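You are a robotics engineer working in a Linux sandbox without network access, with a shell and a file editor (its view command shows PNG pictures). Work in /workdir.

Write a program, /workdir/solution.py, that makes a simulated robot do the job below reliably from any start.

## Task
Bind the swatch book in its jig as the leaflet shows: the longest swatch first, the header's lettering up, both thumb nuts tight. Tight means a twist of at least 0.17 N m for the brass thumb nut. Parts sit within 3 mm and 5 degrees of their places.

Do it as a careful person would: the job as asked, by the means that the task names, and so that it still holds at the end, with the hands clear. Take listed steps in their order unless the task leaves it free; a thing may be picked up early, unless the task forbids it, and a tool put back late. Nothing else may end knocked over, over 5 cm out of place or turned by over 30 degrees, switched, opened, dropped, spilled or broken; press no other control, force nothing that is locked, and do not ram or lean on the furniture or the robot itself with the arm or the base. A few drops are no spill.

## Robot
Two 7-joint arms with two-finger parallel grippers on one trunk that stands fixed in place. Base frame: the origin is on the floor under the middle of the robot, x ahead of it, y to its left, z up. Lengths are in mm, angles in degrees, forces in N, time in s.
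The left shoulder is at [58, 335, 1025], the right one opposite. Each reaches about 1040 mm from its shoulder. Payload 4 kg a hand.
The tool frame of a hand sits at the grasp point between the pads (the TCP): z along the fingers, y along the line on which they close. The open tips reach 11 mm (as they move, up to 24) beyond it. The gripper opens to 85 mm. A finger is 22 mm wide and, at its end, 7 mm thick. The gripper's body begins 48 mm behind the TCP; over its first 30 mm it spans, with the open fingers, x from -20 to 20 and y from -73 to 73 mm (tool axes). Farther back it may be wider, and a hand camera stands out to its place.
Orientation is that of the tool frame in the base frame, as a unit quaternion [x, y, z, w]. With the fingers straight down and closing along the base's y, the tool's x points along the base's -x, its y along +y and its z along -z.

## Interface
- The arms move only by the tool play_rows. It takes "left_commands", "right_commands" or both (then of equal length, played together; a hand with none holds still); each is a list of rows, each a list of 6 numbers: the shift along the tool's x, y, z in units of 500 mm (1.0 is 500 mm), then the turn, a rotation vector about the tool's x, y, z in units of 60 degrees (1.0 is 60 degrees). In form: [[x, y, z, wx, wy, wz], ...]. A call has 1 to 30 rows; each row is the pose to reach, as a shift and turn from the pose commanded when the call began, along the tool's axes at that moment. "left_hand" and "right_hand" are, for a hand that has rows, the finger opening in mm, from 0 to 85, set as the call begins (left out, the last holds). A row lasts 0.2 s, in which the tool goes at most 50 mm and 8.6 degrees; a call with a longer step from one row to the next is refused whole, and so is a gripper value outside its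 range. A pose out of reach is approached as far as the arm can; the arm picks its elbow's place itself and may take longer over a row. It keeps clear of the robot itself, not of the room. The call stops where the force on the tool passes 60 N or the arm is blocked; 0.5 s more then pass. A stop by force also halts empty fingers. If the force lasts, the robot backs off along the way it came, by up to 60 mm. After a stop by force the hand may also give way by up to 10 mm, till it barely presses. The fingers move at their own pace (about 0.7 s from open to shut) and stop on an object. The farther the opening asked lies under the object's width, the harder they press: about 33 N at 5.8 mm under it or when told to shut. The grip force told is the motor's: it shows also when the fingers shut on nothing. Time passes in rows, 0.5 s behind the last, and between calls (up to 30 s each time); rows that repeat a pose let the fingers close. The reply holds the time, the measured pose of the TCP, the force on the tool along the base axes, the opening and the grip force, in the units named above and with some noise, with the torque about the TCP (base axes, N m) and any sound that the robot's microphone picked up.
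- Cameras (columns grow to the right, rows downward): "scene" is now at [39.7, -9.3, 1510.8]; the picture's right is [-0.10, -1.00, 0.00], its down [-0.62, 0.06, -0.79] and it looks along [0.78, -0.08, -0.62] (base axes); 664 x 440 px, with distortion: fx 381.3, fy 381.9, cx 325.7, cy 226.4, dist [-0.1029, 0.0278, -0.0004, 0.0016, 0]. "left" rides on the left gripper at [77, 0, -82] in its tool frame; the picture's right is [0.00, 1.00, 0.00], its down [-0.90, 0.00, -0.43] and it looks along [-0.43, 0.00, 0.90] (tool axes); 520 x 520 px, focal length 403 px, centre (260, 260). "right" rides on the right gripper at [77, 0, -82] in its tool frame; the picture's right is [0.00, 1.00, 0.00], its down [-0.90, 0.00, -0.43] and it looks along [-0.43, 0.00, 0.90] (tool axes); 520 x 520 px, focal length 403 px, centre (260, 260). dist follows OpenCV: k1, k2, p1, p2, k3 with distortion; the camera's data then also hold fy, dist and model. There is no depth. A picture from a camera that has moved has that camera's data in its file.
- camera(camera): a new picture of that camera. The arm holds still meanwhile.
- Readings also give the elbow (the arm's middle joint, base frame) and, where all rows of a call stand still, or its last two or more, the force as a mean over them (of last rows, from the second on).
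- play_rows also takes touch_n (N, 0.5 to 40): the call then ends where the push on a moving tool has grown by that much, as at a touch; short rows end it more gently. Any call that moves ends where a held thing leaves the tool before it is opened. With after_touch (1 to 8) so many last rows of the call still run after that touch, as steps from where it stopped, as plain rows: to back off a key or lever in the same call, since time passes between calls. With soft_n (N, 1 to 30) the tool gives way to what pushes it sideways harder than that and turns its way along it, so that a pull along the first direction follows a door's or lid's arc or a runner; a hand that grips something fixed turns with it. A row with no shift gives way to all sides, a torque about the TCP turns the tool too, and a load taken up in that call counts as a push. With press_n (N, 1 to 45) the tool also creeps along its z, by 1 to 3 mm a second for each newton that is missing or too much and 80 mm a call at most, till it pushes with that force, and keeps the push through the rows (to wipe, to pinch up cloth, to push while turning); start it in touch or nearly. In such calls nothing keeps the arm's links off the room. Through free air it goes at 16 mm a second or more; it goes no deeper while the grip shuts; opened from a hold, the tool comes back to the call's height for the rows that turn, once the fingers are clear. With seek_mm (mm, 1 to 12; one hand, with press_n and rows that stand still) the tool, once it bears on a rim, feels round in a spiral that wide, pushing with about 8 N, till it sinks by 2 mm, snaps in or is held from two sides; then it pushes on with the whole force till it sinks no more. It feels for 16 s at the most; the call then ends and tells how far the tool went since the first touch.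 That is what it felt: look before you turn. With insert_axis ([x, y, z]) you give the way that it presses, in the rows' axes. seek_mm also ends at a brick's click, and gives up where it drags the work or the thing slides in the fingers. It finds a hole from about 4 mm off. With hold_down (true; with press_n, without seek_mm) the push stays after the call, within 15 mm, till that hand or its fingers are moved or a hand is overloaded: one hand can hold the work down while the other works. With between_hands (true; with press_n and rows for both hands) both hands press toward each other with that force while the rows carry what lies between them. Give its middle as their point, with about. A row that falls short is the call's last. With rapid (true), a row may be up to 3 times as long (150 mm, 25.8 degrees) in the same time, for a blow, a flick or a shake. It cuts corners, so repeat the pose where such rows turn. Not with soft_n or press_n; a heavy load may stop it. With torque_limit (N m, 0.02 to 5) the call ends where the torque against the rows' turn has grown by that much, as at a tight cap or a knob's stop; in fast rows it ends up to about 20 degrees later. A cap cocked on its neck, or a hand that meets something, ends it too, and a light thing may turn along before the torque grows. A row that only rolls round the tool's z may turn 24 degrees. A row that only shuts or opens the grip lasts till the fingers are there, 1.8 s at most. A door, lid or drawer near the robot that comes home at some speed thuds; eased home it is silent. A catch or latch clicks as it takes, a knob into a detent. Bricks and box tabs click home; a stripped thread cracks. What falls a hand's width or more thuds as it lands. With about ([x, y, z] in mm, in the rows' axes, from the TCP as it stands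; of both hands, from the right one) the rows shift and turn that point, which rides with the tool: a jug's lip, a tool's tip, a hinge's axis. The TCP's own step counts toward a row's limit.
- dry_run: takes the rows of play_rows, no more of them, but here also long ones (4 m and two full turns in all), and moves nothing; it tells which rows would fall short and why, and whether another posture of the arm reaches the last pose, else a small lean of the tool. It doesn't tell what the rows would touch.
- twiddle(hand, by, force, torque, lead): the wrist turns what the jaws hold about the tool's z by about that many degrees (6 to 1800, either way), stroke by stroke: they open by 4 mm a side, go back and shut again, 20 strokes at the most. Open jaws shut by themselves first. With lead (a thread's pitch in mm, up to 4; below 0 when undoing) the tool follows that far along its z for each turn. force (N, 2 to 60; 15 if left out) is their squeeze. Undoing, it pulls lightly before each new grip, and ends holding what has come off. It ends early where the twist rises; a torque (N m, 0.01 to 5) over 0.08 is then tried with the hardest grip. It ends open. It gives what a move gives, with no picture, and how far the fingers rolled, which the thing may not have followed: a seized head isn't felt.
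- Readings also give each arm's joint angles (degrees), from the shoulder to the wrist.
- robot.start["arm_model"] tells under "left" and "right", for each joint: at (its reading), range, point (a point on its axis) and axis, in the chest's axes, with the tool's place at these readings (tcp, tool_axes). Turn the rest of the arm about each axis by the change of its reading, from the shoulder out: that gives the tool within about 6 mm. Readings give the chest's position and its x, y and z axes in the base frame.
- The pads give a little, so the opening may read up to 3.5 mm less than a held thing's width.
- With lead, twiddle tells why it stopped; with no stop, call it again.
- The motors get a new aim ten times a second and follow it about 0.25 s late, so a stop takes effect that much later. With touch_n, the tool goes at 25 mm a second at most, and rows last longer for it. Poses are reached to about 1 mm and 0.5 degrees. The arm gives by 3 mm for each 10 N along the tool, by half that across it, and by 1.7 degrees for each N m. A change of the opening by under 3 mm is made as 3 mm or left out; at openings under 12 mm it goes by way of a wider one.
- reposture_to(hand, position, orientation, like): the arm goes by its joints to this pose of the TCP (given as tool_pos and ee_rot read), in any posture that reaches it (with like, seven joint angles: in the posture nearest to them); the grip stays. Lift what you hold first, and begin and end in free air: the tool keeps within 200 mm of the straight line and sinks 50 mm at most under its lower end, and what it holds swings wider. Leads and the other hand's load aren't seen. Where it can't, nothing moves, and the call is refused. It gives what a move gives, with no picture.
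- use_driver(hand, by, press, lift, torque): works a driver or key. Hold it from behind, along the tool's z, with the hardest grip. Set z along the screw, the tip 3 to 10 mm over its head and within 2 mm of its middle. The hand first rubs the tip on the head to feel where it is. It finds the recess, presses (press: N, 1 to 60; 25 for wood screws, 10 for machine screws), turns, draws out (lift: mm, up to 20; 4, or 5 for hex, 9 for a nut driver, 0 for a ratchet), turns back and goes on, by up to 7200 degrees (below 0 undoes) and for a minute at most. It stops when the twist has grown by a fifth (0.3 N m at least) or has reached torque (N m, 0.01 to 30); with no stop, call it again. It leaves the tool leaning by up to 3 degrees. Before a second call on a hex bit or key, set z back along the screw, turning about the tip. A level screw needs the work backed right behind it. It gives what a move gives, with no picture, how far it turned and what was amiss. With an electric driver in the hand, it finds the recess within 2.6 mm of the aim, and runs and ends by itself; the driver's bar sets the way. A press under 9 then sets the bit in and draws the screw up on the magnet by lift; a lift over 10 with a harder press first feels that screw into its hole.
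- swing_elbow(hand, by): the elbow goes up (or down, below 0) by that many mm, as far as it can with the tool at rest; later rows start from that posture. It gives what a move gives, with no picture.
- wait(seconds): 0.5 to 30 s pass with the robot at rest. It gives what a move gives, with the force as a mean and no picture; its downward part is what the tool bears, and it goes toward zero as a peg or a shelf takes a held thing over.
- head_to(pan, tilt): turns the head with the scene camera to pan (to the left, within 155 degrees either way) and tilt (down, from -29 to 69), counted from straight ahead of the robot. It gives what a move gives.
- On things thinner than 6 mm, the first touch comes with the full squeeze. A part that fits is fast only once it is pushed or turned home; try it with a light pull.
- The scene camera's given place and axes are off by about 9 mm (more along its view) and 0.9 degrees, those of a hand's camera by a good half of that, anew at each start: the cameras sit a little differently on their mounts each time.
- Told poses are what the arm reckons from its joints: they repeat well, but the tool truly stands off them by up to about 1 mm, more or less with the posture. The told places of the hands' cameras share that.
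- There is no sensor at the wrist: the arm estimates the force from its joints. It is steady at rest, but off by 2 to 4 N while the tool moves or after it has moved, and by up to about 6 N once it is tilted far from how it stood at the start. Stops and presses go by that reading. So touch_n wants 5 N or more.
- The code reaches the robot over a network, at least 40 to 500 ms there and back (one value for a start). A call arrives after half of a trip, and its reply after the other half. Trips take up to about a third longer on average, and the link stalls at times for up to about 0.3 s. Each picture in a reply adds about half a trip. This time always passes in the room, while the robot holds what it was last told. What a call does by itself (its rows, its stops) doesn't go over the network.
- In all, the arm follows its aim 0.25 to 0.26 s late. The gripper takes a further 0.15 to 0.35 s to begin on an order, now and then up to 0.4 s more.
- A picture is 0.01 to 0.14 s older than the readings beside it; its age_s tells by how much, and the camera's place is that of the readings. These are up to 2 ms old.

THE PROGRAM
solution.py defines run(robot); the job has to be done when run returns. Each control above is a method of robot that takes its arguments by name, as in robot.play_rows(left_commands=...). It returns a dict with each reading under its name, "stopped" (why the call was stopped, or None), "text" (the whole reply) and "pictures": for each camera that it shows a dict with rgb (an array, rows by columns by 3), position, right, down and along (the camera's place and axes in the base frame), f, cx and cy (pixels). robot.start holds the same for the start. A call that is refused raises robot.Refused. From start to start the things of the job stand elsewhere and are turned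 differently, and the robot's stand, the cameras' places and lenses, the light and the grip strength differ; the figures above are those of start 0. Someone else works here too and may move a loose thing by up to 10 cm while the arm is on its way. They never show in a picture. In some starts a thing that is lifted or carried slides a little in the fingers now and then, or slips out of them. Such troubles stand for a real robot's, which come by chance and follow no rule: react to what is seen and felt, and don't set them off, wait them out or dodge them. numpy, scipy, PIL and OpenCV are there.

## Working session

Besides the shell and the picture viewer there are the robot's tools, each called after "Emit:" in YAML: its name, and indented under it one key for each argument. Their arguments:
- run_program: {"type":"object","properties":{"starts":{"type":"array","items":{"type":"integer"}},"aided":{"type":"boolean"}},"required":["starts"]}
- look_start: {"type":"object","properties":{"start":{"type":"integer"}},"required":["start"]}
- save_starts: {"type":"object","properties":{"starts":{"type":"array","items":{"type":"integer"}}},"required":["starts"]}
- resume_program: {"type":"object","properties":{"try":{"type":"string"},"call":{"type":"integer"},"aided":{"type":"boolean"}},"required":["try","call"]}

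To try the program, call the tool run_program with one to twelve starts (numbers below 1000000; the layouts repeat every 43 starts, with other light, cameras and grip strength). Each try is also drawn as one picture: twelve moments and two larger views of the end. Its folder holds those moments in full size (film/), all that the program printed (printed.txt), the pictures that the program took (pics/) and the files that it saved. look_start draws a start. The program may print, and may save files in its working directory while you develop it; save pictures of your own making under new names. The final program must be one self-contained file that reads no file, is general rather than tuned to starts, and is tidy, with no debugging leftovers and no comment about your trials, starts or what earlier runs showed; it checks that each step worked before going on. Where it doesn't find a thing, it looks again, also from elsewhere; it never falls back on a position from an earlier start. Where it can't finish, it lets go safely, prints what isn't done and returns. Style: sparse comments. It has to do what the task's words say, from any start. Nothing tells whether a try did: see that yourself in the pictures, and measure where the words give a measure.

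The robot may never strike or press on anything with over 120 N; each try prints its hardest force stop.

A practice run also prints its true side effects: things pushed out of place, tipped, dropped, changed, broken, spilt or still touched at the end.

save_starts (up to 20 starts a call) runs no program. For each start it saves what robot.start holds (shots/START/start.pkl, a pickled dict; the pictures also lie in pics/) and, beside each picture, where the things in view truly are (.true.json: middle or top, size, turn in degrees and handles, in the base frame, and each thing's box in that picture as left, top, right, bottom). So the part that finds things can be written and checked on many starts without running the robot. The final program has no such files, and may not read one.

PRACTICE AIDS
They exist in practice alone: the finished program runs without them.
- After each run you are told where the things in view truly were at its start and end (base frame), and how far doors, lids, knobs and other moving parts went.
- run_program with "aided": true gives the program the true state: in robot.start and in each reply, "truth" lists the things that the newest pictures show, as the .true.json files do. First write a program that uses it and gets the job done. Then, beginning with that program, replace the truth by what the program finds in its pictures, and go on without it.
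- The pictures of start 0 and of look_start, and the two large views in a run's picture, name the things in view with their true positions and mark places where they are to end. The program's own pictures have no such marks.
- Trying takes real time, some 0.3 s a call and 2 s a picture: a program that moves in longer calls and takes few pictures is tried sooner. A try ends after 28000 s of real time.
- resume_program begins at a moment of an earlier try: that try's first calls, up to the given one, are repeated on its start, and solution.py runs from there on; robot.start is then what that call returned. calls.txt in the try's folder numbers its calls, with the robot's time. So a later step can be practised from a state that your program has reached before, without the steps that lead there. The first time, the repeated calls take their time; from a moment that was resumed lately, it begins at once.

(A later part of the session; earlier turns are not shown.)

Emit:
run_program:
  starts: [31,32,33,34,35,36,37,38,39,40,41,42]

```text
start 31: the program ran to its end; ended at 1249 s after 771 calls; force stops 0; side effects: none; picture: runs/048_start31/film.png
truly, at the start (base frame, mm): blue linen swatch middle [750.0, 295.0, 763.0], turned 180.0 degrees; cream linen swatch middle [750.0, -165.0, 763.0], turned 180.0 degrees; red linen swatch middle [750.0, 205.0, 763.0], turned 180.0 degrees; yellow linen swatch middle [750.0, -255.0, 763.0], turned 180.0 degrees; walnut header middle [670.0, 70.0, 764.0], turned -90.0 degrees; brass thumb nut middle [591.0, -64.0, 752.0], turned 83.0 degrees; brass thumb nut middle [569.0, -125.0, 747.0], turned -78.0 degrees; binding jig middle [750.0, 20.0, 750.0], turned -90.0 degrees
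truly, at the end (base frame, mm): blue linen swatch middle [780.0, 30.0, 763.0], turned -90.0 degrees; cream linen swatch middle [780.0, 47.0, 769.0], turned -90.0 degrees; red linen swatch middle [780.0, 65.0, 775.0], turned -90.0 degrees; yellow linen swatch middle [781.0, 82.0, 781.0], turned -91.0 degrees; walnut header middle [780.0, 97.0, 788.0], turned -90.0 degrees; brass thumb nut middle [781.0, 125.0, 800.0], turned 75.0 degrees; brass thumb nut middle [782.0, 68.0, 800.0], turned -10.0 degrees; yellow air stapler magazine slide middle [415.0, 918.0, 762.0], slid to 0.0 (shut 0.0, open 110.0)
truly, parts that move: yellow air stapler magazine slide slides from 0 (shut) to 110 (open) mm: 0 at the start, 0 to 0 on the way, 0 at the end
Not done: tighten nut 2 (the fingers missed the nut).

start 32: the program ran to its end; ended at 1217 s after 653 calls; force stops 0; side effects: none; picture: runs/048_start32/film.png
truly, at the start (base frame, mm): blue linen swatch middle [650.0, 195.0, 763.0], turned -180.0 degrees; cream linen swatch middle [650.0, -265.0, 763.0], turned -180.0 degrees; red linen swatch middle [650.0, 105.0, 763.0], turned -180.0 degrees; yellow linen swatch middle [650.0, -355.0, 763.0], turned -180.0 degrees; walnut header middle [570.0, -30.0, 764.0], turned -90.0 degrees; brass thumb nut middle [598.0, -151.0, 759.0], turned -79.0 degrees; brass thumb nut middle [603.0, -415.0, 759.0], turned -20.0 degrees; binding jig middle [650.0, -80.0, 750.0], turned -90.0 degrees; swatch book back middle [680.0, -80.0, 778.0], turned -90.0 degrees
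truly, at the end (base frame, mm): blue linen swatch middle [680.0, -71.0, 763.0], turned -91.0 degrees; cream linen swatch middle [680.0, -53.0, 769.0], turned -91.0 degrees; red linen swatch middle [680.0, -35.0, 775.0], turned -91.0 degrees; yellow linen swatch middle [680.0, -18.0, 781.0], turned -90.0 degrees; walnut header middle [681.0, -4.0, 788.0], turned -90.0 degrees; brass thumb nut middle [681.0, 25.0, 800.0], turned -165.0 degrees; brass thumb nut middle [681.0, -32.0, 800.0], turned -6.0 degrees; seat foam middle [830.0, 600.0, 772.0]; bare seat pad middle [830.0, 600.0, 747.0], turned -94.0 degrees
The swatch book is bound; the nuts hold against about 0.26 and 0.33 N m.

start 33: the program ran to its end; ended at 1323 s after 688 calls; force stops 0; side effects: none; picture: runs/048_start33/film.png
truly, at the start (base frame, mm): blue linen swatch middle [750.0, 195.0, 763.0], turned 180.0 degrees; cream linen swatch middle [750.0, -265.0, 763.0], turned 180.0 degrees; red linen swatch middle [750.0, 105.0, 763.0], turned 180.0 degrees; yellow linen swatch middle [750.0, -355.0, 763.0], turned 180.0 degrees; walnut header middle [670.0, -30.0, 764.0], turned -90.0 degrees; brass thumb nut middle [701.0, -118.0, 759.0], turned 142.0 degrees; brass thumb nut middle [653.0, -331.0, 759.0], turned -138.0 degrees; binding jig middle [750.0, -80.0, 750.0], turned -90.0 degrees; swatch book back middle [780.0, -80.0, 778.0], turned -90.0 degrees
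truly, at the end (base frame, mm): blue linen swatch middle [778.0, -71.0, 763.0], turned -91.0 degrees; cream linen swatch middle [779.0, -53.0, 769.0], turned -91.0 degrees; red linen swatch middle [779.0, -35.0, 775.0], turned -91.0 degrees; yellow linen swatch middle [780.0, -18.0, 781.0], turned -91.0 degrees; walnut header middle [780.0, -4.0, 788.0], turned -91.0 degrees; brass thumb nut middle [780.0, 25.0, 800.0], turned 106.0 degrees; brass thumb nut middle [780.0, -32.0, 800.0], turned -157.0 degrees; yellow air stapler magazine slide middle [415.0, 818.0, 762.0], slid to 0.0 (shut 0.0, open 110.0); yellow air stapler middle [433.0, 881.0, 762.0], turned -82.0 degrees; blue-striped screwdriver middle [702.0, 926.0, 755.0], turned 25.0 degrees
truly, parts that move: yellow air stapler magazine slide slides from 0 (shut) to 110 (open) mm: 0 at the start, 0 to 0 on the way, 0 at the end; yellow air stapler trigger turns from 0 (shut) to 14 (open) degrees: -0 at the start, -0 to -0 on the way, -0 at the end
The swatch book is bound; the nuts hold against about 0.38 and 0.44 N m.

start 34: the program ran to its end; ended at 1362 s after 694 calls; force stops 0; side effects: none; picture: runs/048_start34/film.png
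truly, at the start (base frame, mm): blue linen swatch middle [650.0, 295.0, 763.0], turned -180.0 degrees; cream linen swatch middle [650.0, -165.0, 763.0], turned -180.0 degrees; red linen swatch middle [650.0, 205.0, 763.0], turned -180.0 degrees; yellow linen swatch middle [650.0, -255.0, 763.0], turned -180.0 degrees; walnut header middle [570.0, 70.0, 764.0], turned -90.0 degrees; brass thumb nut middle [508.0, -30.0, 759.0], turned 82.0 degrees; brass thumb nut middle [619.0, -45.0, 759.0], turned 124.0 degrees; binding jig middle [650.0, 20.0, 750.0], turned -90.0 degrees; swatch book back middle [680.0, 20.0, 778.0], turned -90.0 degrees
truly, at the end (base frame, mm): blue linen swatch middle [680.0, 29.0, 763.0], turned -91.0 degrees; cream linen swatch middle [679.0, 47.0, 769.0], turned -90.0 degrees; red linen swatch middle [680.0, 64.0, 775.0], turned -91.0 degrees; yellow linen swatch middle [680.0, 81.0, 781.0], turned -90.0 degrees; walnut header middle [680.0, 97.0, 788.0], turned -90.0 degrees; brass thumb nut middle [680.0, 68.0, 800.0], turned 44.0 degrees; brass thumb nut middle [681.0, 125.0, 800.0], turned 146.0 degrees; seat foam middle [830.0, 700.0, 772.0]; bare seat pad middle [830.0, 700.0, 747.0], turned -94.0 degrees
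The swatch book is bound; the nuts hold against about 0.26 and 0.26 N m.

start 35: the program ran to its end; ended at 1221 s after 651 calls; force stops 0; side effects: none; picture: runs/048_start35/film.png
truly, at the start (base frame, mm): blue linen swatch middle [650.0, 145.0, 763.0], turned 180.0 degrees; cream linen swatch middle [650.0, -315.0, 763.0], turned 180.0 degrees; red linen swatch middle [650.0, 55.0, 763.0], turned 180.0 degrees; yellow linen swatch middle [650.0, -405.0, 763.0], turned 180.0 degrees; walnut header middle [570.0, -80.0, 764.0], turned -90.0 degrees; brass thumb nut middle [609.0, -184.0, 759.0], turned -34.0 degrees; brass thumb nut middle [487.0, -93.0, 747.0], turned -56.0 degrees; binding jig middle [650.0, -130.0, 750.0], turned -90.0 degrees; swatch book back middle [680.0, -130.0, 778.0], turned -90.0 degrees
truly, at the end (base frame, mm): blue linen swatch middle [679.0, -121.0, 763.0], turned -90.0 degrees; cream linen swatch middle [680.0, -103.0, 769.0], turned -90.0 degrees; red linen swatch middle [680.0, -87.0, 775.0], turned -90.0 degrees; yellow linen swatch middle [680.0, -69.0, 781.0], turned -90.0 degrees; walnut header middle [679.0, -53.0, 788.0], turned -90.0 degrees; brass thumb nut middle [680.0, -25.0, 800.0], turned -95.0 degrees; brass thumb nut middle [680.0, -82.0, 800.0], turned -128.0 degrees; yellow air stapler magazine slide middle [315.0, 768.0, 762.0], slid to 0.0 (shut 0.0, open 110.0); blue-striped screwdriver middle [602.0, 876.0, 755.0], turned 25.0 degrees; yellow air stapler middle [333.0, 831.0, 762.0], turned -82.0 degrees; seat foam middle [830.0, 550.0, 772.0]; bare seat pad middle [830.0, 550.0, 747.0], turned -94.0 degrees
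truly, parts that move: yellow air stapler magazine slide slides from 0 (shut) to 110 (open) mm: 0 at the start, 0 to 0 on the way, 0 at the end
The swatch book is bound; the nuts hold against about 0.40 and 0.31 N m.

start 36: the program ran to its end; ended at 1258 s after 636 calls; force stops 0; side effects: none; picture: runs/048_start36/film.png
truly, at the start (base frame, mm): blue linen swatch middle [700.0, 95.0, 763.0], turned 180.0 degrees; cream linen swatch middle [700.0, -365.0, 763.0], turned 180.0 degrees; red linen swatch middle [700.0, 5.0, 763.0], turned 180.0 degrees; yellow linen swatch middle [700.0, -455.0, 763.0], turned 180.0 degrees; walnut header middle [620.0, -130.0, 764.0], turned -90.0 degrees; brass thumb nut middle [558.0, -332.0, 759.0], turned 30.0 degrees; brass thumb nut middle [555.0, -56.0, 759.0], turned 88.0 degrees; binding jig middle [700.0, -180.0, 750.0], turned -90.0 degrees; swatch book back middle [730.0, -180.0, 778.0], turned -90.0 degrees
truly, at the end (base frame, mm): blue linen swatch middle [730.0, -172.0, 763.0], turned -91.0 degrees; cream linen swatch middle [730.0, -154.0, 769.0], turned -91.0 degrees; red linen swatch middle [730.0, -137.0, 775.0], turned -90.0 degrees; yellow linen swatch middle [730.0, -120.0, 781.0], turned -91.0 degrees; walnut header middle [730.0, -104.0, 788.0], turned -91.0 degrees; brass thumb nut middle [730.0, -133.0, 800.0], turned 6.0 degrees; brass thumb nut middle [731.0, -76.0, 800.0], turned 104.0 degrees; yellow air stapler magazine slide middle [365.0, 718.0, 762.0], slid to 0.0 (shut 0.0, open 110.0); yellow air stapler middle [383.0, 781.0, 762.0], turned -82.0 degrees; blue-striped screwdriver middle [652.0, 826.0, 755.0], turned 25.0 degrees
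truly, parts that move: yellow air stapler magazine slide slides from 0 (shut) to 110 (open) mm: 0 at the start, 0 to 0 on the way, 0 at the end
The swatch book is bound; the nuts hold against about 0.34 and 0.37 N m.

start 37: the program ran to its end; ended at 1238 s after 635 calls; force stops 0; side effects: none; picture: runs/048_start37/film.png
truly, at the start (base frame, mm): blue linen swatch middle [700.0, 145.0, 763.0], turned 180.0 degrees; cream linen swatch middle [700.0, -315.0, 763.0], turned 180.0 degrees; red linen swatch middle [700.0, 55.0, 763.0], turned 180.0 degrees; yellow linen swatch middle [700.0, -405.0, 763.0], turned 180.0 degrees; walnut header middle [620.0, -80.0, 764.0], turned -90.0 degrees; brass thumb nut middle [554.0, -146.0, 759.0], turned -156.0 degrees; brass thumb nut middle [665.0, -195.0, 759.0], turned -54.0 degrees; binding jig middle [700.0, -130.0, 750.0], turned -90.0 degrees; swatch book back middle [730.0, -130.0, 778.0], turned -90.0 degrees
truly, at the end (base frame, mm): blue linen swatch middle [730.0, -122.0, 763.0], turned -91.0 degrees; cream linen swatch middle [731.0, -105.0, 769.0], turned -91.0 degrees; red linen swatch middle [731.0, -87.0, 775.0], turned -91.0 degrees; yellow linen swatch middle [731.0, -68.0, 781.0], turned -90.0 degrees; walnut header middle [731.0, -54.0, 788.0], turned -91.0 degrees; brass thumb nut middle [731.0, -83.0, 800.0], turned 141.0 degrees; brass thumb nut middle [731.0, -26.0, 800.0], turned -96.0 degrees
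The swatch book is bound; the nuts hold against about 0.31 and 0.45 N m.

start 38: the program ran to its end; ended at 1364 s after 710 calls; force stops 0; side effects: none; picture: runs/048_start38/film.png
truly, at the start (base frame, mm): blue linen swatch middle [750.0, 195.0, 763.0], turned 180.0 degrees; cream linen swatch middle [750.0, -265.0, 763.0], turned 180.0 degrees; red linen swatch middle [750.0, 105.0, 763.0], turned 180.0 degrees; yellow linen swatch middle [750.0, -355.0, 763.0], turned 180.0 degrees; walnut header middle [670.0, -30.0, 764.0], turned -90.0 degrees; brass thumb nut middle [623.0, -110.0, 759.0], turned 141.0 degrees; brass thumb nut middle [696.0, -414.0, 759.0], turned -55.0 degrees; binding jig middle [750.0, -80.0, 750.0], turned -90.0 degrees; swatch book back middle [780.0, -80.0, 778.0], turned -90.0 degrees
truly, at the end (base frame, mm): blue linen swatch middle [780.0, -72.0, 763.0], turned -91.0 degrees; cream linen swatch middle [780.0, -55.0, 769.0], turned -90.0 degrees; red linen swatch middle [780.0, -37.0, 775.0], turned -91.0 degrees; yellow linen swatch middle [781.0, -19.0, 781.0], turned -91.0 degrees; walnut header middle [781.0, -6.0, 788.0], turned -90.0 degrees; brass thumb nut middle [781.0, 23.0, 800.0], turned 89.0 degrees; brass thumb nut middle [780.0, -34.0, 800.0], turned -95.0 degrees
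The swatch book is bound; the nuts hold against about 0.29 and 0.39 N m.

start 39: the program ran to its end; ended at 1360 s after 744 calls; force stops 0; side effects: none; picture: runs/048_start39/film.png
truly, at the start (base frame, mm): blue linen swatch middle [650.0, 295.0, 763.0], turned 180.0 degrees; cream linen swatch middle [650.0, -165.0, 763.0], turned 180.0 degrees; red linen swatch middle [650.0, 205.0, 763.0], turned 180.0 degrees; yellow linen swatch middle [650.0, -255.0, 763.0], turned 180.0 degrees; walnut header middle [570.0, 70.0, 764.0], turned -90.0 degrees; brass thumb nut middle [740.0, -281.0, 759.0], turned 49.0 degrees; brass thumb nut middle [538.0, -248.0, 759.0], turned 33.0 degrees; binding jig middle [650.0, 20.0, 750.0], turned -90.0 degrees; swatch book back middle [680.0, 20.0, 778.0], turned -90.0 degrees
truly, at the end (base frame, mm): blue linen swatch middle [680.0, 28.0, 763.0], turned -91.0 degrees; cream linen swatch middle [680.0, 45.0, 769.0], turned -91.0 degrees; red linen swatch middle [681.0, 63.0, 775.0], turned -91.0 degrees; yellow linen swatch middle [681.0, 81.0, 781.0], turned -91.0 degrees; walnut header middle [680.0, 95.0, 788.0], turned -91.0 degrees; brass thumb nut middle [680.0, 67.0, 800.0], turned 83.0 degrees; brass thumb nut middle [681.0, 124.0, 800.0], turned -15.0 degrees; seat foam middle [830.0, 700.0, 772.0]; bare seat pad middle [830.0, 700.0, 747.0], turned -94.0 degrees
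The swatch book is bound; the nuts hold against about 0.23 and 0.25 N m.

start 40: the program ran to its end; ended at 720 s after 459 calls; force stops 0; side effects: none; picture: runs/048_start40/film.png
truly, at the start (base frame, mm): blue linen swatch middle [650.0, 95.0, 763.0], turned -180.0 degrees; cream linen swatch middle [650.0, -365.0, 763.0], turned -180.0 degrees; red linen swatch middle [650.0, 5.0, 763.0], turned -180.0 degrees; yellow linen swatch middle [650.0, -455.0, 763.0], turned -180.0 degrees; walnut header middle [570.0, -130.0, 764.0], turned -90.0 degrees; brass thumb nut middle [466.0, -250.0, 747.0], turned -33.0 degrees; brass thumb nut middle [657.0, -530.0, 750.0], turned 7.0 degrees; binding jig middle [650.0, -180.0, 750.0], turned -90.0 degrees; swatch book back middle [680.0, -180.0, 778.0], turned -90.0 degrees
truly, at the end (base frame, mm): blue linen swatch middle [682.0, -171.0, 763.0], turned -90.0 degrees; cream linen swatch middle [682.0, -154.0, 769.0], turned -90.0 degrees; red linen swatch middle [681.0, -136.0, 775.0], turned -90.0 degrees; yellow linen swatch middle [682.0, -119.0, 781.0], turned -90.0 degrees; walnut header middle [682.0, -103.0, 788.0], turned -91.0 degrees; brass thumb nut middle [682.0, -75.0, 800.0], turned -63.0 degrees; brass thumb nut middle [657.0, -530.0, 750.0], turned 7.0 degrees; blue-striped screwdriver middle [602.0, 826.0, 755.0], turned 25.0 degrees; yellow air stapler middle [333.0, 781.0, 762.0], turned -82.0 degrees; seat foam middle [830.0, 500.0, 772.0]; bare seat pad middle [830.0, 500.0, 747.0], turned -94.0 degrees
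Not done: tighten nut 1, tighten nut 2 (the fingers missed the nut).

start 41: the program ran to its end; ended at 1404 s after 698 calls; force stops 0; side effects: none; picture: runs/048_start41/film.png
truly, at the start (base frame, mm): blue linen swatch middle [650.0, 245.0, 763.0], turned 180.0 degrees; cream linen swatch middle [650.0, -215.0, 763.0], turned 180.0 degrees; red linen swatch middle [650.0, 155.0, 763.0], turned 180.0 degrees; yellow linen swatch middle [650.0, -305.0, 763.0], turned 180.0 degrees; walnut header middle [570.0, 20.0, 764.0], turned -90.0 degrees; brass thumb nut middle [490.0, -166.0, 751.0], turned -87.0 degrees; brass thumb nut middle [613.0, -139.0, 759.0], turned -66.0 degrees; binding jig middle [650.0, -30.0, 750.0], turned -90.0 degrees; swatch book back middle [680.0, -30.0, 778.0], turned -90.0 degrees
truly, at the end (base frame, mm): blue linen swatch middle [679.0, -21.0, 763.0], turned -92.0 degrees; cream linen swatch middle [680.0, -4.0, 769.0], turned -91.0 degrees; red linen swatch middle [679.0, 14.0, 775.0], turned -91.0 degrees; yellow linen swatch middle [680.0, 32.0, 781.0], turned -91.0 degrees; walnut header middle [680.0, 46.0, 788.0], turned -91.0 degrees; brass thumb nut middle [680.0, 18.0, 800.0], turned -130.0 degrees; brass thumb nut middle [681.0, 75.0, 800.0], turned -158.0 degrees; seat foam middle [830.0, 650.0, 772.0]; bare seat pad middle [830.0, 650.0, 747.0], turned -94.0 degrees; blue-striped screwdriver middle [602.0, 976.0, 755.0], turned 25.0 degrees
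truly, parts that move: yellow air stapler magazine slide slides from 0 (shut) to 110 (open) mm: 0 at the start, 0 to 0 on the way, 0 at the end; yellow air stapler trigger turns from 0 (shut) to 14 (open) degrees: -0 at the start, -0 to -0 on the way, -0 at the end
The swatch book is bound; the nuts hold against about 0.25 and 0.27 N m.

start 42: the program ran to its end; ended at 1572 s after 731 calls; force stops 0; side effects: none; picture: runs/048_start42/film.png
truly, at the start (base frame, mm): blue linen swatch middle [650.0, 245.0, 763.0], turned 180.0 degrees; cream linen swatch middle [650.0, -215.0, 763.0], turned 180.0 degrees; red linen swatch middle [650.0, 155.0, 763.0], turned 180.0 degrees; yellow linen swatch middle [650.0, -305.0, 763.0], turned 180.0 degrees; walnut header middle [570.0, 20.0, 764.0], turned -90.0 degrees; brass thumb nut middle [490.0, -118.0, 750.0], turned -59.0 degrees; brass thumb nut middle [536.0, -304.0, 759.0], turned 35.0 degrees; binding jig middle [650.0, -30.0, 750.0], turned -90.0 degrees; swatch book back middle [680.0, -30.0, 778.0], turned -90.0 degrees
truly, at the end (base frame, mm): blue linen swatch middle [680.0, -20.0, 763.0], turned -90.0 degrees; cream linen swatch middle [679.0, -3.0, 769.0], turned -90.0 degrees; red linen swatch middle [680.0, 15.0, 775.0], turned -90.0 degrees; yellow linen swatch middle [681.0, 31.0, 781.0], turned -90.0 degrees; walnut header middle [680.0, 46.0, 788.0], turned -90.0 degrees; brass thumb nut middle [681.0, 74.0, 800.0], turned -88.0 degrees; brass thumb nut middle [680.0, 17.0, 800.0], turned -46.0 degrees; seat foam middle [830.0, 650.0, 772.0]; bare seat pad middle [830.0, 650.0, 747.0], turned -94.0 degrees
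The swatch book is bound; the nuts hold against about 0.28 and 0.35 N m.
```

```bash
cd /workdir; awk '$1>=320{printf "%s:%s%s ", $1,$2,substr($4,1,1)}' runs/048_start40/calls.txt; echo; echo; awk '$1>=600{printf "%s:%s%s ", $1,$2,substr($4,1,1)}' runs/048_start31/calls.txt; echo; ls runs/048_start40/pics | tail -24; ls runs/048_start40/film
```

```text
320:509.4w 321:510.6p 322:511.8w 323:513.3p 324:514.3p 325:515.6w 326:516.5p 327:517.8w 328:518.7p 329:520.0w 330:521.0p 331:522.3w 332:523.2p 333:525.0p 334:526.2w 335:527.6p 336:528.9w 337:530.2p 338:531.4p 339:532.6p 340:535.8p 341:539.0p 342:542.1p 343:545.0p 344:546.3w 345:546.5c 346:548.2p 347:550.2p 348:552.0p 349:553.5p 350:554.8w 351:556.0w 352:557.6p 353:558.8p 354:559.9p 355:562.4s 356:565.0p 357:567.3p 358:568.6w 359:568.8c 360:570.5p 361:572.5p 362:574.2p 363:575.6p 364:576.9w 365:578.1w 366:579.5p 367:580.6p 368:581.8p 369:584.5s 370:588.3p 371:589.5w 372:589.8c 373:591.5p 374:593.2p 375:594.6p 376:595.9p 377:597.2w 378:598.4w 379:599.8p 380:601.0p 381:602.1p 382:605.9p 383:607.2w 384:607.4c 385:609.1p 386:611.1p 387:612.4p 388:614.0p 389:615.2w 390:616.5w 391:617.9p 392:619.0p 393:620.1p 394:622.1s 395:625.5p 396:626.8w 397:627.1c 398:628.8p 399:630.5p 400:631.7p 401:633.1p 402:634.3w 403:635.6w 404:637.0p 405:638.1p 406:639.3p 407:641.9p 408:643.1w 409:643.4c 410:645.0p 411:646.8p 412:648.0p 413:649.6p 414:650.8w 415:652.1w 416:653.5p 417:654.6p 418:655.8p 419:657.9s 420:660.7p 421:661.9w 422:662.2c 423:663.9p 424:665.9p 425:667.2p 426:668.7p 427:670.0w 428:671.3w 429:672.6p 430:673.8p 431:675.0p 432:678.1p 433:679.4w 434:679.6c 435:681.3p 436:683.1p 437:684.5p 438:686.0p 439:687.3w 440:688.5w 441:690.1p 442:691.3p 443:692.4p 444:694.5s 445:697.3p 446:698.5w 447:698.8c 448:700.5p 449:702.2p 450:703.5p 451:704.8p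 452:706.1w 453:707.3w 454:708.7p 455:710.6p 456:711.8p 457:712.9p 458:716.3p 459:720.0p 

600:1034.6d 601:1038.5p 602:1041.7p 603:1041.7c 604:1043.1p 605:1044.9p 606:1046.7p 607:1048.0p 608:1049.4p 609:1053.5p 610:1054.5w 611:1054.6c 612:1056.2p 613:1057.2w 614:1057.3c 615:1058.6p 616:1059.7w 617:1059.7c 618:1060.6p 619:1061.7w 620:1062.5p 621:1063.5w 622:1064.3p 623:1065.3w 624:1066.1p 625:1067.2w 626:1067.9p 627:1069.9p 628:1070.9w 629:1071.9p 630:1073.0w 631:1073.9p 632:1075.0w 633:1076.1p 634:1077.1w 635:1078.3p 636:1079.0p 637:1080.1w 638:1080.9p 639:1081.9w 640:1082.7p 641:1083.8w 642:1084.5p 643:1085.6w 644:1086.3p 645:1087.9p 646:1089.0w 647:1090.1p 648:1091.2w 649:1092.5p 650:1093.5p 651:1094.5p 652:1095.8p 653:1096.9w 654:1097.0c 655:1098.4p 656:1100.1p 657:1102.1p 658:1103.5p 659:1104.5w 660:1105.7p 661:1106.8p 662:1107.7p 663:1108.8w 664:1110.5s 665:1114.2p 666:1115.3w 667:1115.3c 668:1116.8p 669:1118.3p 670:1119.8p 671:1121.0p 672:1122.0w 673:1123.2p 674:1124.3p 675:1125.3p 676:1126.3w 677:1128.8s 678:1132.0p 679:1133.0w 680:1133.1c 681:1134.5p 682:1136.0p 683:1137.4p 684:1138.8p 685:1139.8w 686:1141.0p 687:1142.0p 688:1142.9p 689:1144.0w 690:1145.3s 691:1147.9p 692:1149.0w 693:1149.0c 694:1150.4p 695:1152.2p 696:1153.3p 697:1154.6p 698:1155.7w 699:1156.8p 700:1157.8p 701:1158.8p 702:1159.8w 703:1161.3s 704:1163.4p 705:1164.6w 706:1164.7c 707:1166.1p 708:1167.9p 709:1169.3p 710:1170.5p 711:1171.5w 712:1172.7p 713:1173.7p 714:1174.7p 715:1175.8w 716:1177.1s 717:1179.7p 718:1180.8w 719:1180.8c 720:1182.2p 721:1183.8p 722:1184.9p 723:1186.2p 724:1187.3w 725:1188.4p 726:1189.5p 727:1190.5p 728:1191.6w 729:1192.9s 730:1196.1p 731:1197.2w 732:1197.2c 733:1198.6p 734:1200.2p 735:1201.3p 736:1202.8p 737:1203.9w 738:1205.1p 739:1206.2p 740:1207.1p 741:1208.2w 742:1209.7s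 743:1212.2p 744:1213.3w 745:1213.4c 746:1214.8p 747:1216.3p 748:1217.4p 749:1219.0p 750:1220.0w 751:1221.2p 752:1222.1p 753:1223.1p 754:1224.2w 755:1225.5s 756:1228.1p 757:1229.1w 758:1229.2c 759:1230.6p 760:1232.2p 761:1233.2p 762:1234.8p 763:1235.8w 764:1237.0p 765:1238.1p 766:1239.0p 767:1240.1w 768:1241.6s 769:1244.8p 770:1247.9p 771:1248.9p 
343_left.json
343_left.png
346_left.json
346_left.png
349_left.json
349_left.png
391_right.json
391_right.png
406_right.json
406_right.png
419_right.json
419_right.png
432_right.json
432_right.png
445_right.json
445_right.png
458_right.json
458_right.png
471_right.json
471_right.png
484_right.json
484_right.png
497_right.json
497_right.png
00_0s.png
01_34s.png
02_56s.png
03_94s.png
04_135s.png
05_169s.png
06_238s.png
07_299s.png
08_411s.png
09_567s.png
10_631s.png
11_720s.png
```

View /workdir/runs/048_start40/film.png

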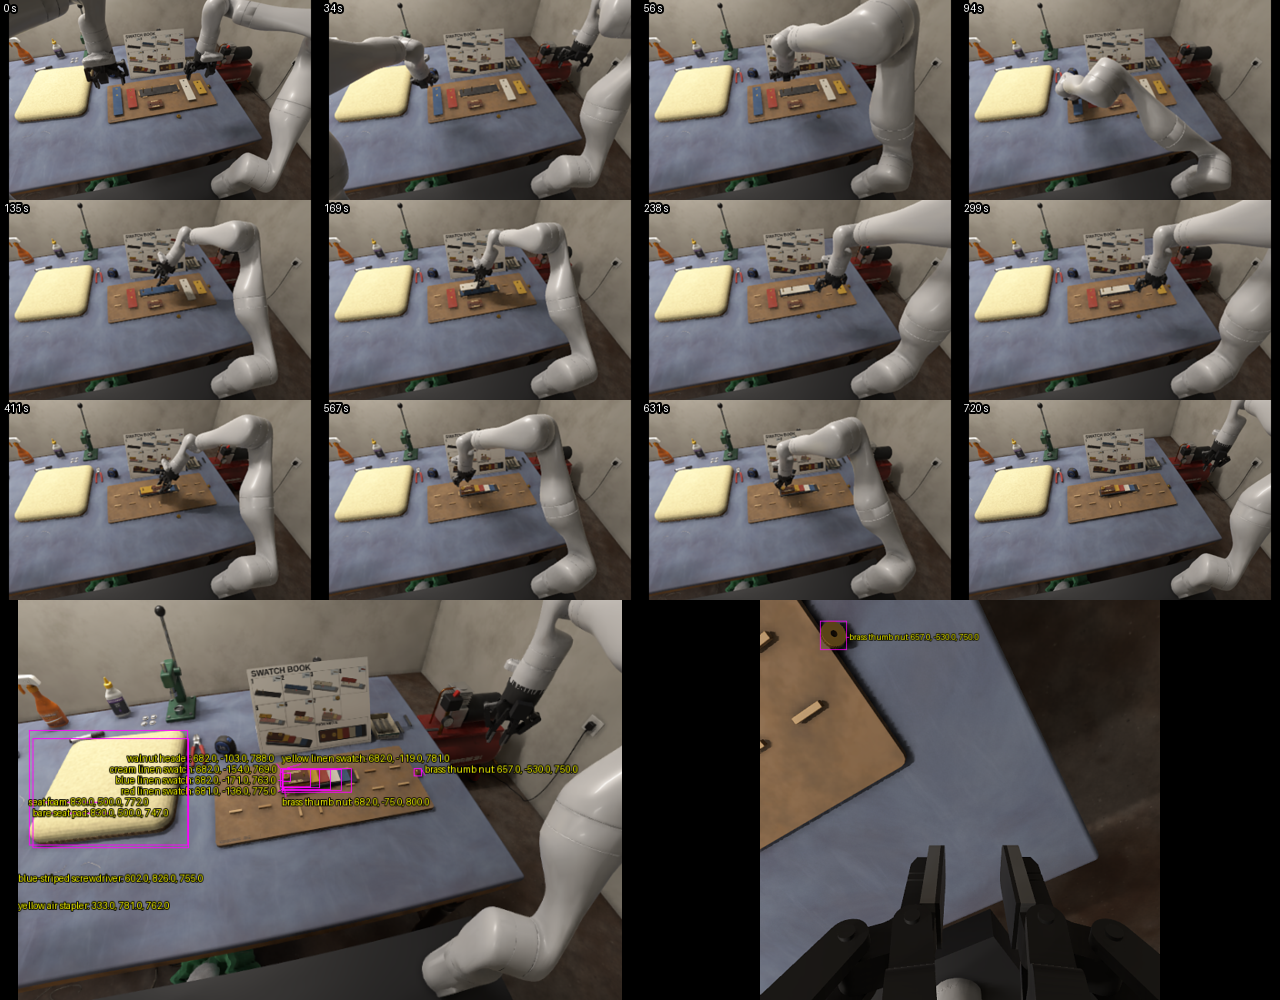

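```bash
cd /workdir; ls runs/048_start40/pics/*.png | tail -20 | xargs -n1 basename | paste -sd' '; ls runs/048_start31/pics/*.png | tail -22 | xargs -n1 basename | paste -sd' '; python - <<'E'
import glob,cv2,numpy as np
def sheet(fs,out):
    ims=[]
    for f in fs:
        im=cv2.imread(f); im=(255*(im/255)**.75).astype(np.uint8); cv2.putText(im,f[9:].replace('/pics',''),(4,16),0,.5,(255,255,255),1); ims.append(im)
    while len(ims)%4: ims.append(0*ims[0])
    cv2.imwrite(out,np.vstack([np.hstack(ims[i:i+4]) for i in range(0,len(ims),4)]))
a=sorted(glob.glob('runs/048_start40/pics/*.png'))[-15:-7]
b=sorted(glob.glob('runs/048_start31/pics/*.png'))[-15:-7]
sheet(a+b,'/tmp/m.png')
E
```

```text
290_right.png 299_right.png 302_right.png 314_right.png 321_right.png 323_right.png 325_right.png 333_left.png 343_left.png 346_left.png 349_left.png 391_right.png 406_right.png 419_right.png 432_right.png 445_right.png 458_right.png 471_right.png 484_right.png 497_right.png
427_left.png 436_left.png 439_left.png 442_left.png 475_left.png 636_left.png 646_left.png 652_right.png 654_right.png 661_left.png 669_left.png 672_left.png 675_left.png 713_left.png 726_left.png 739_left.png 752_left.png 766_left.png 779_left.png 792_left.png 806_left.png 819_left.png
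```

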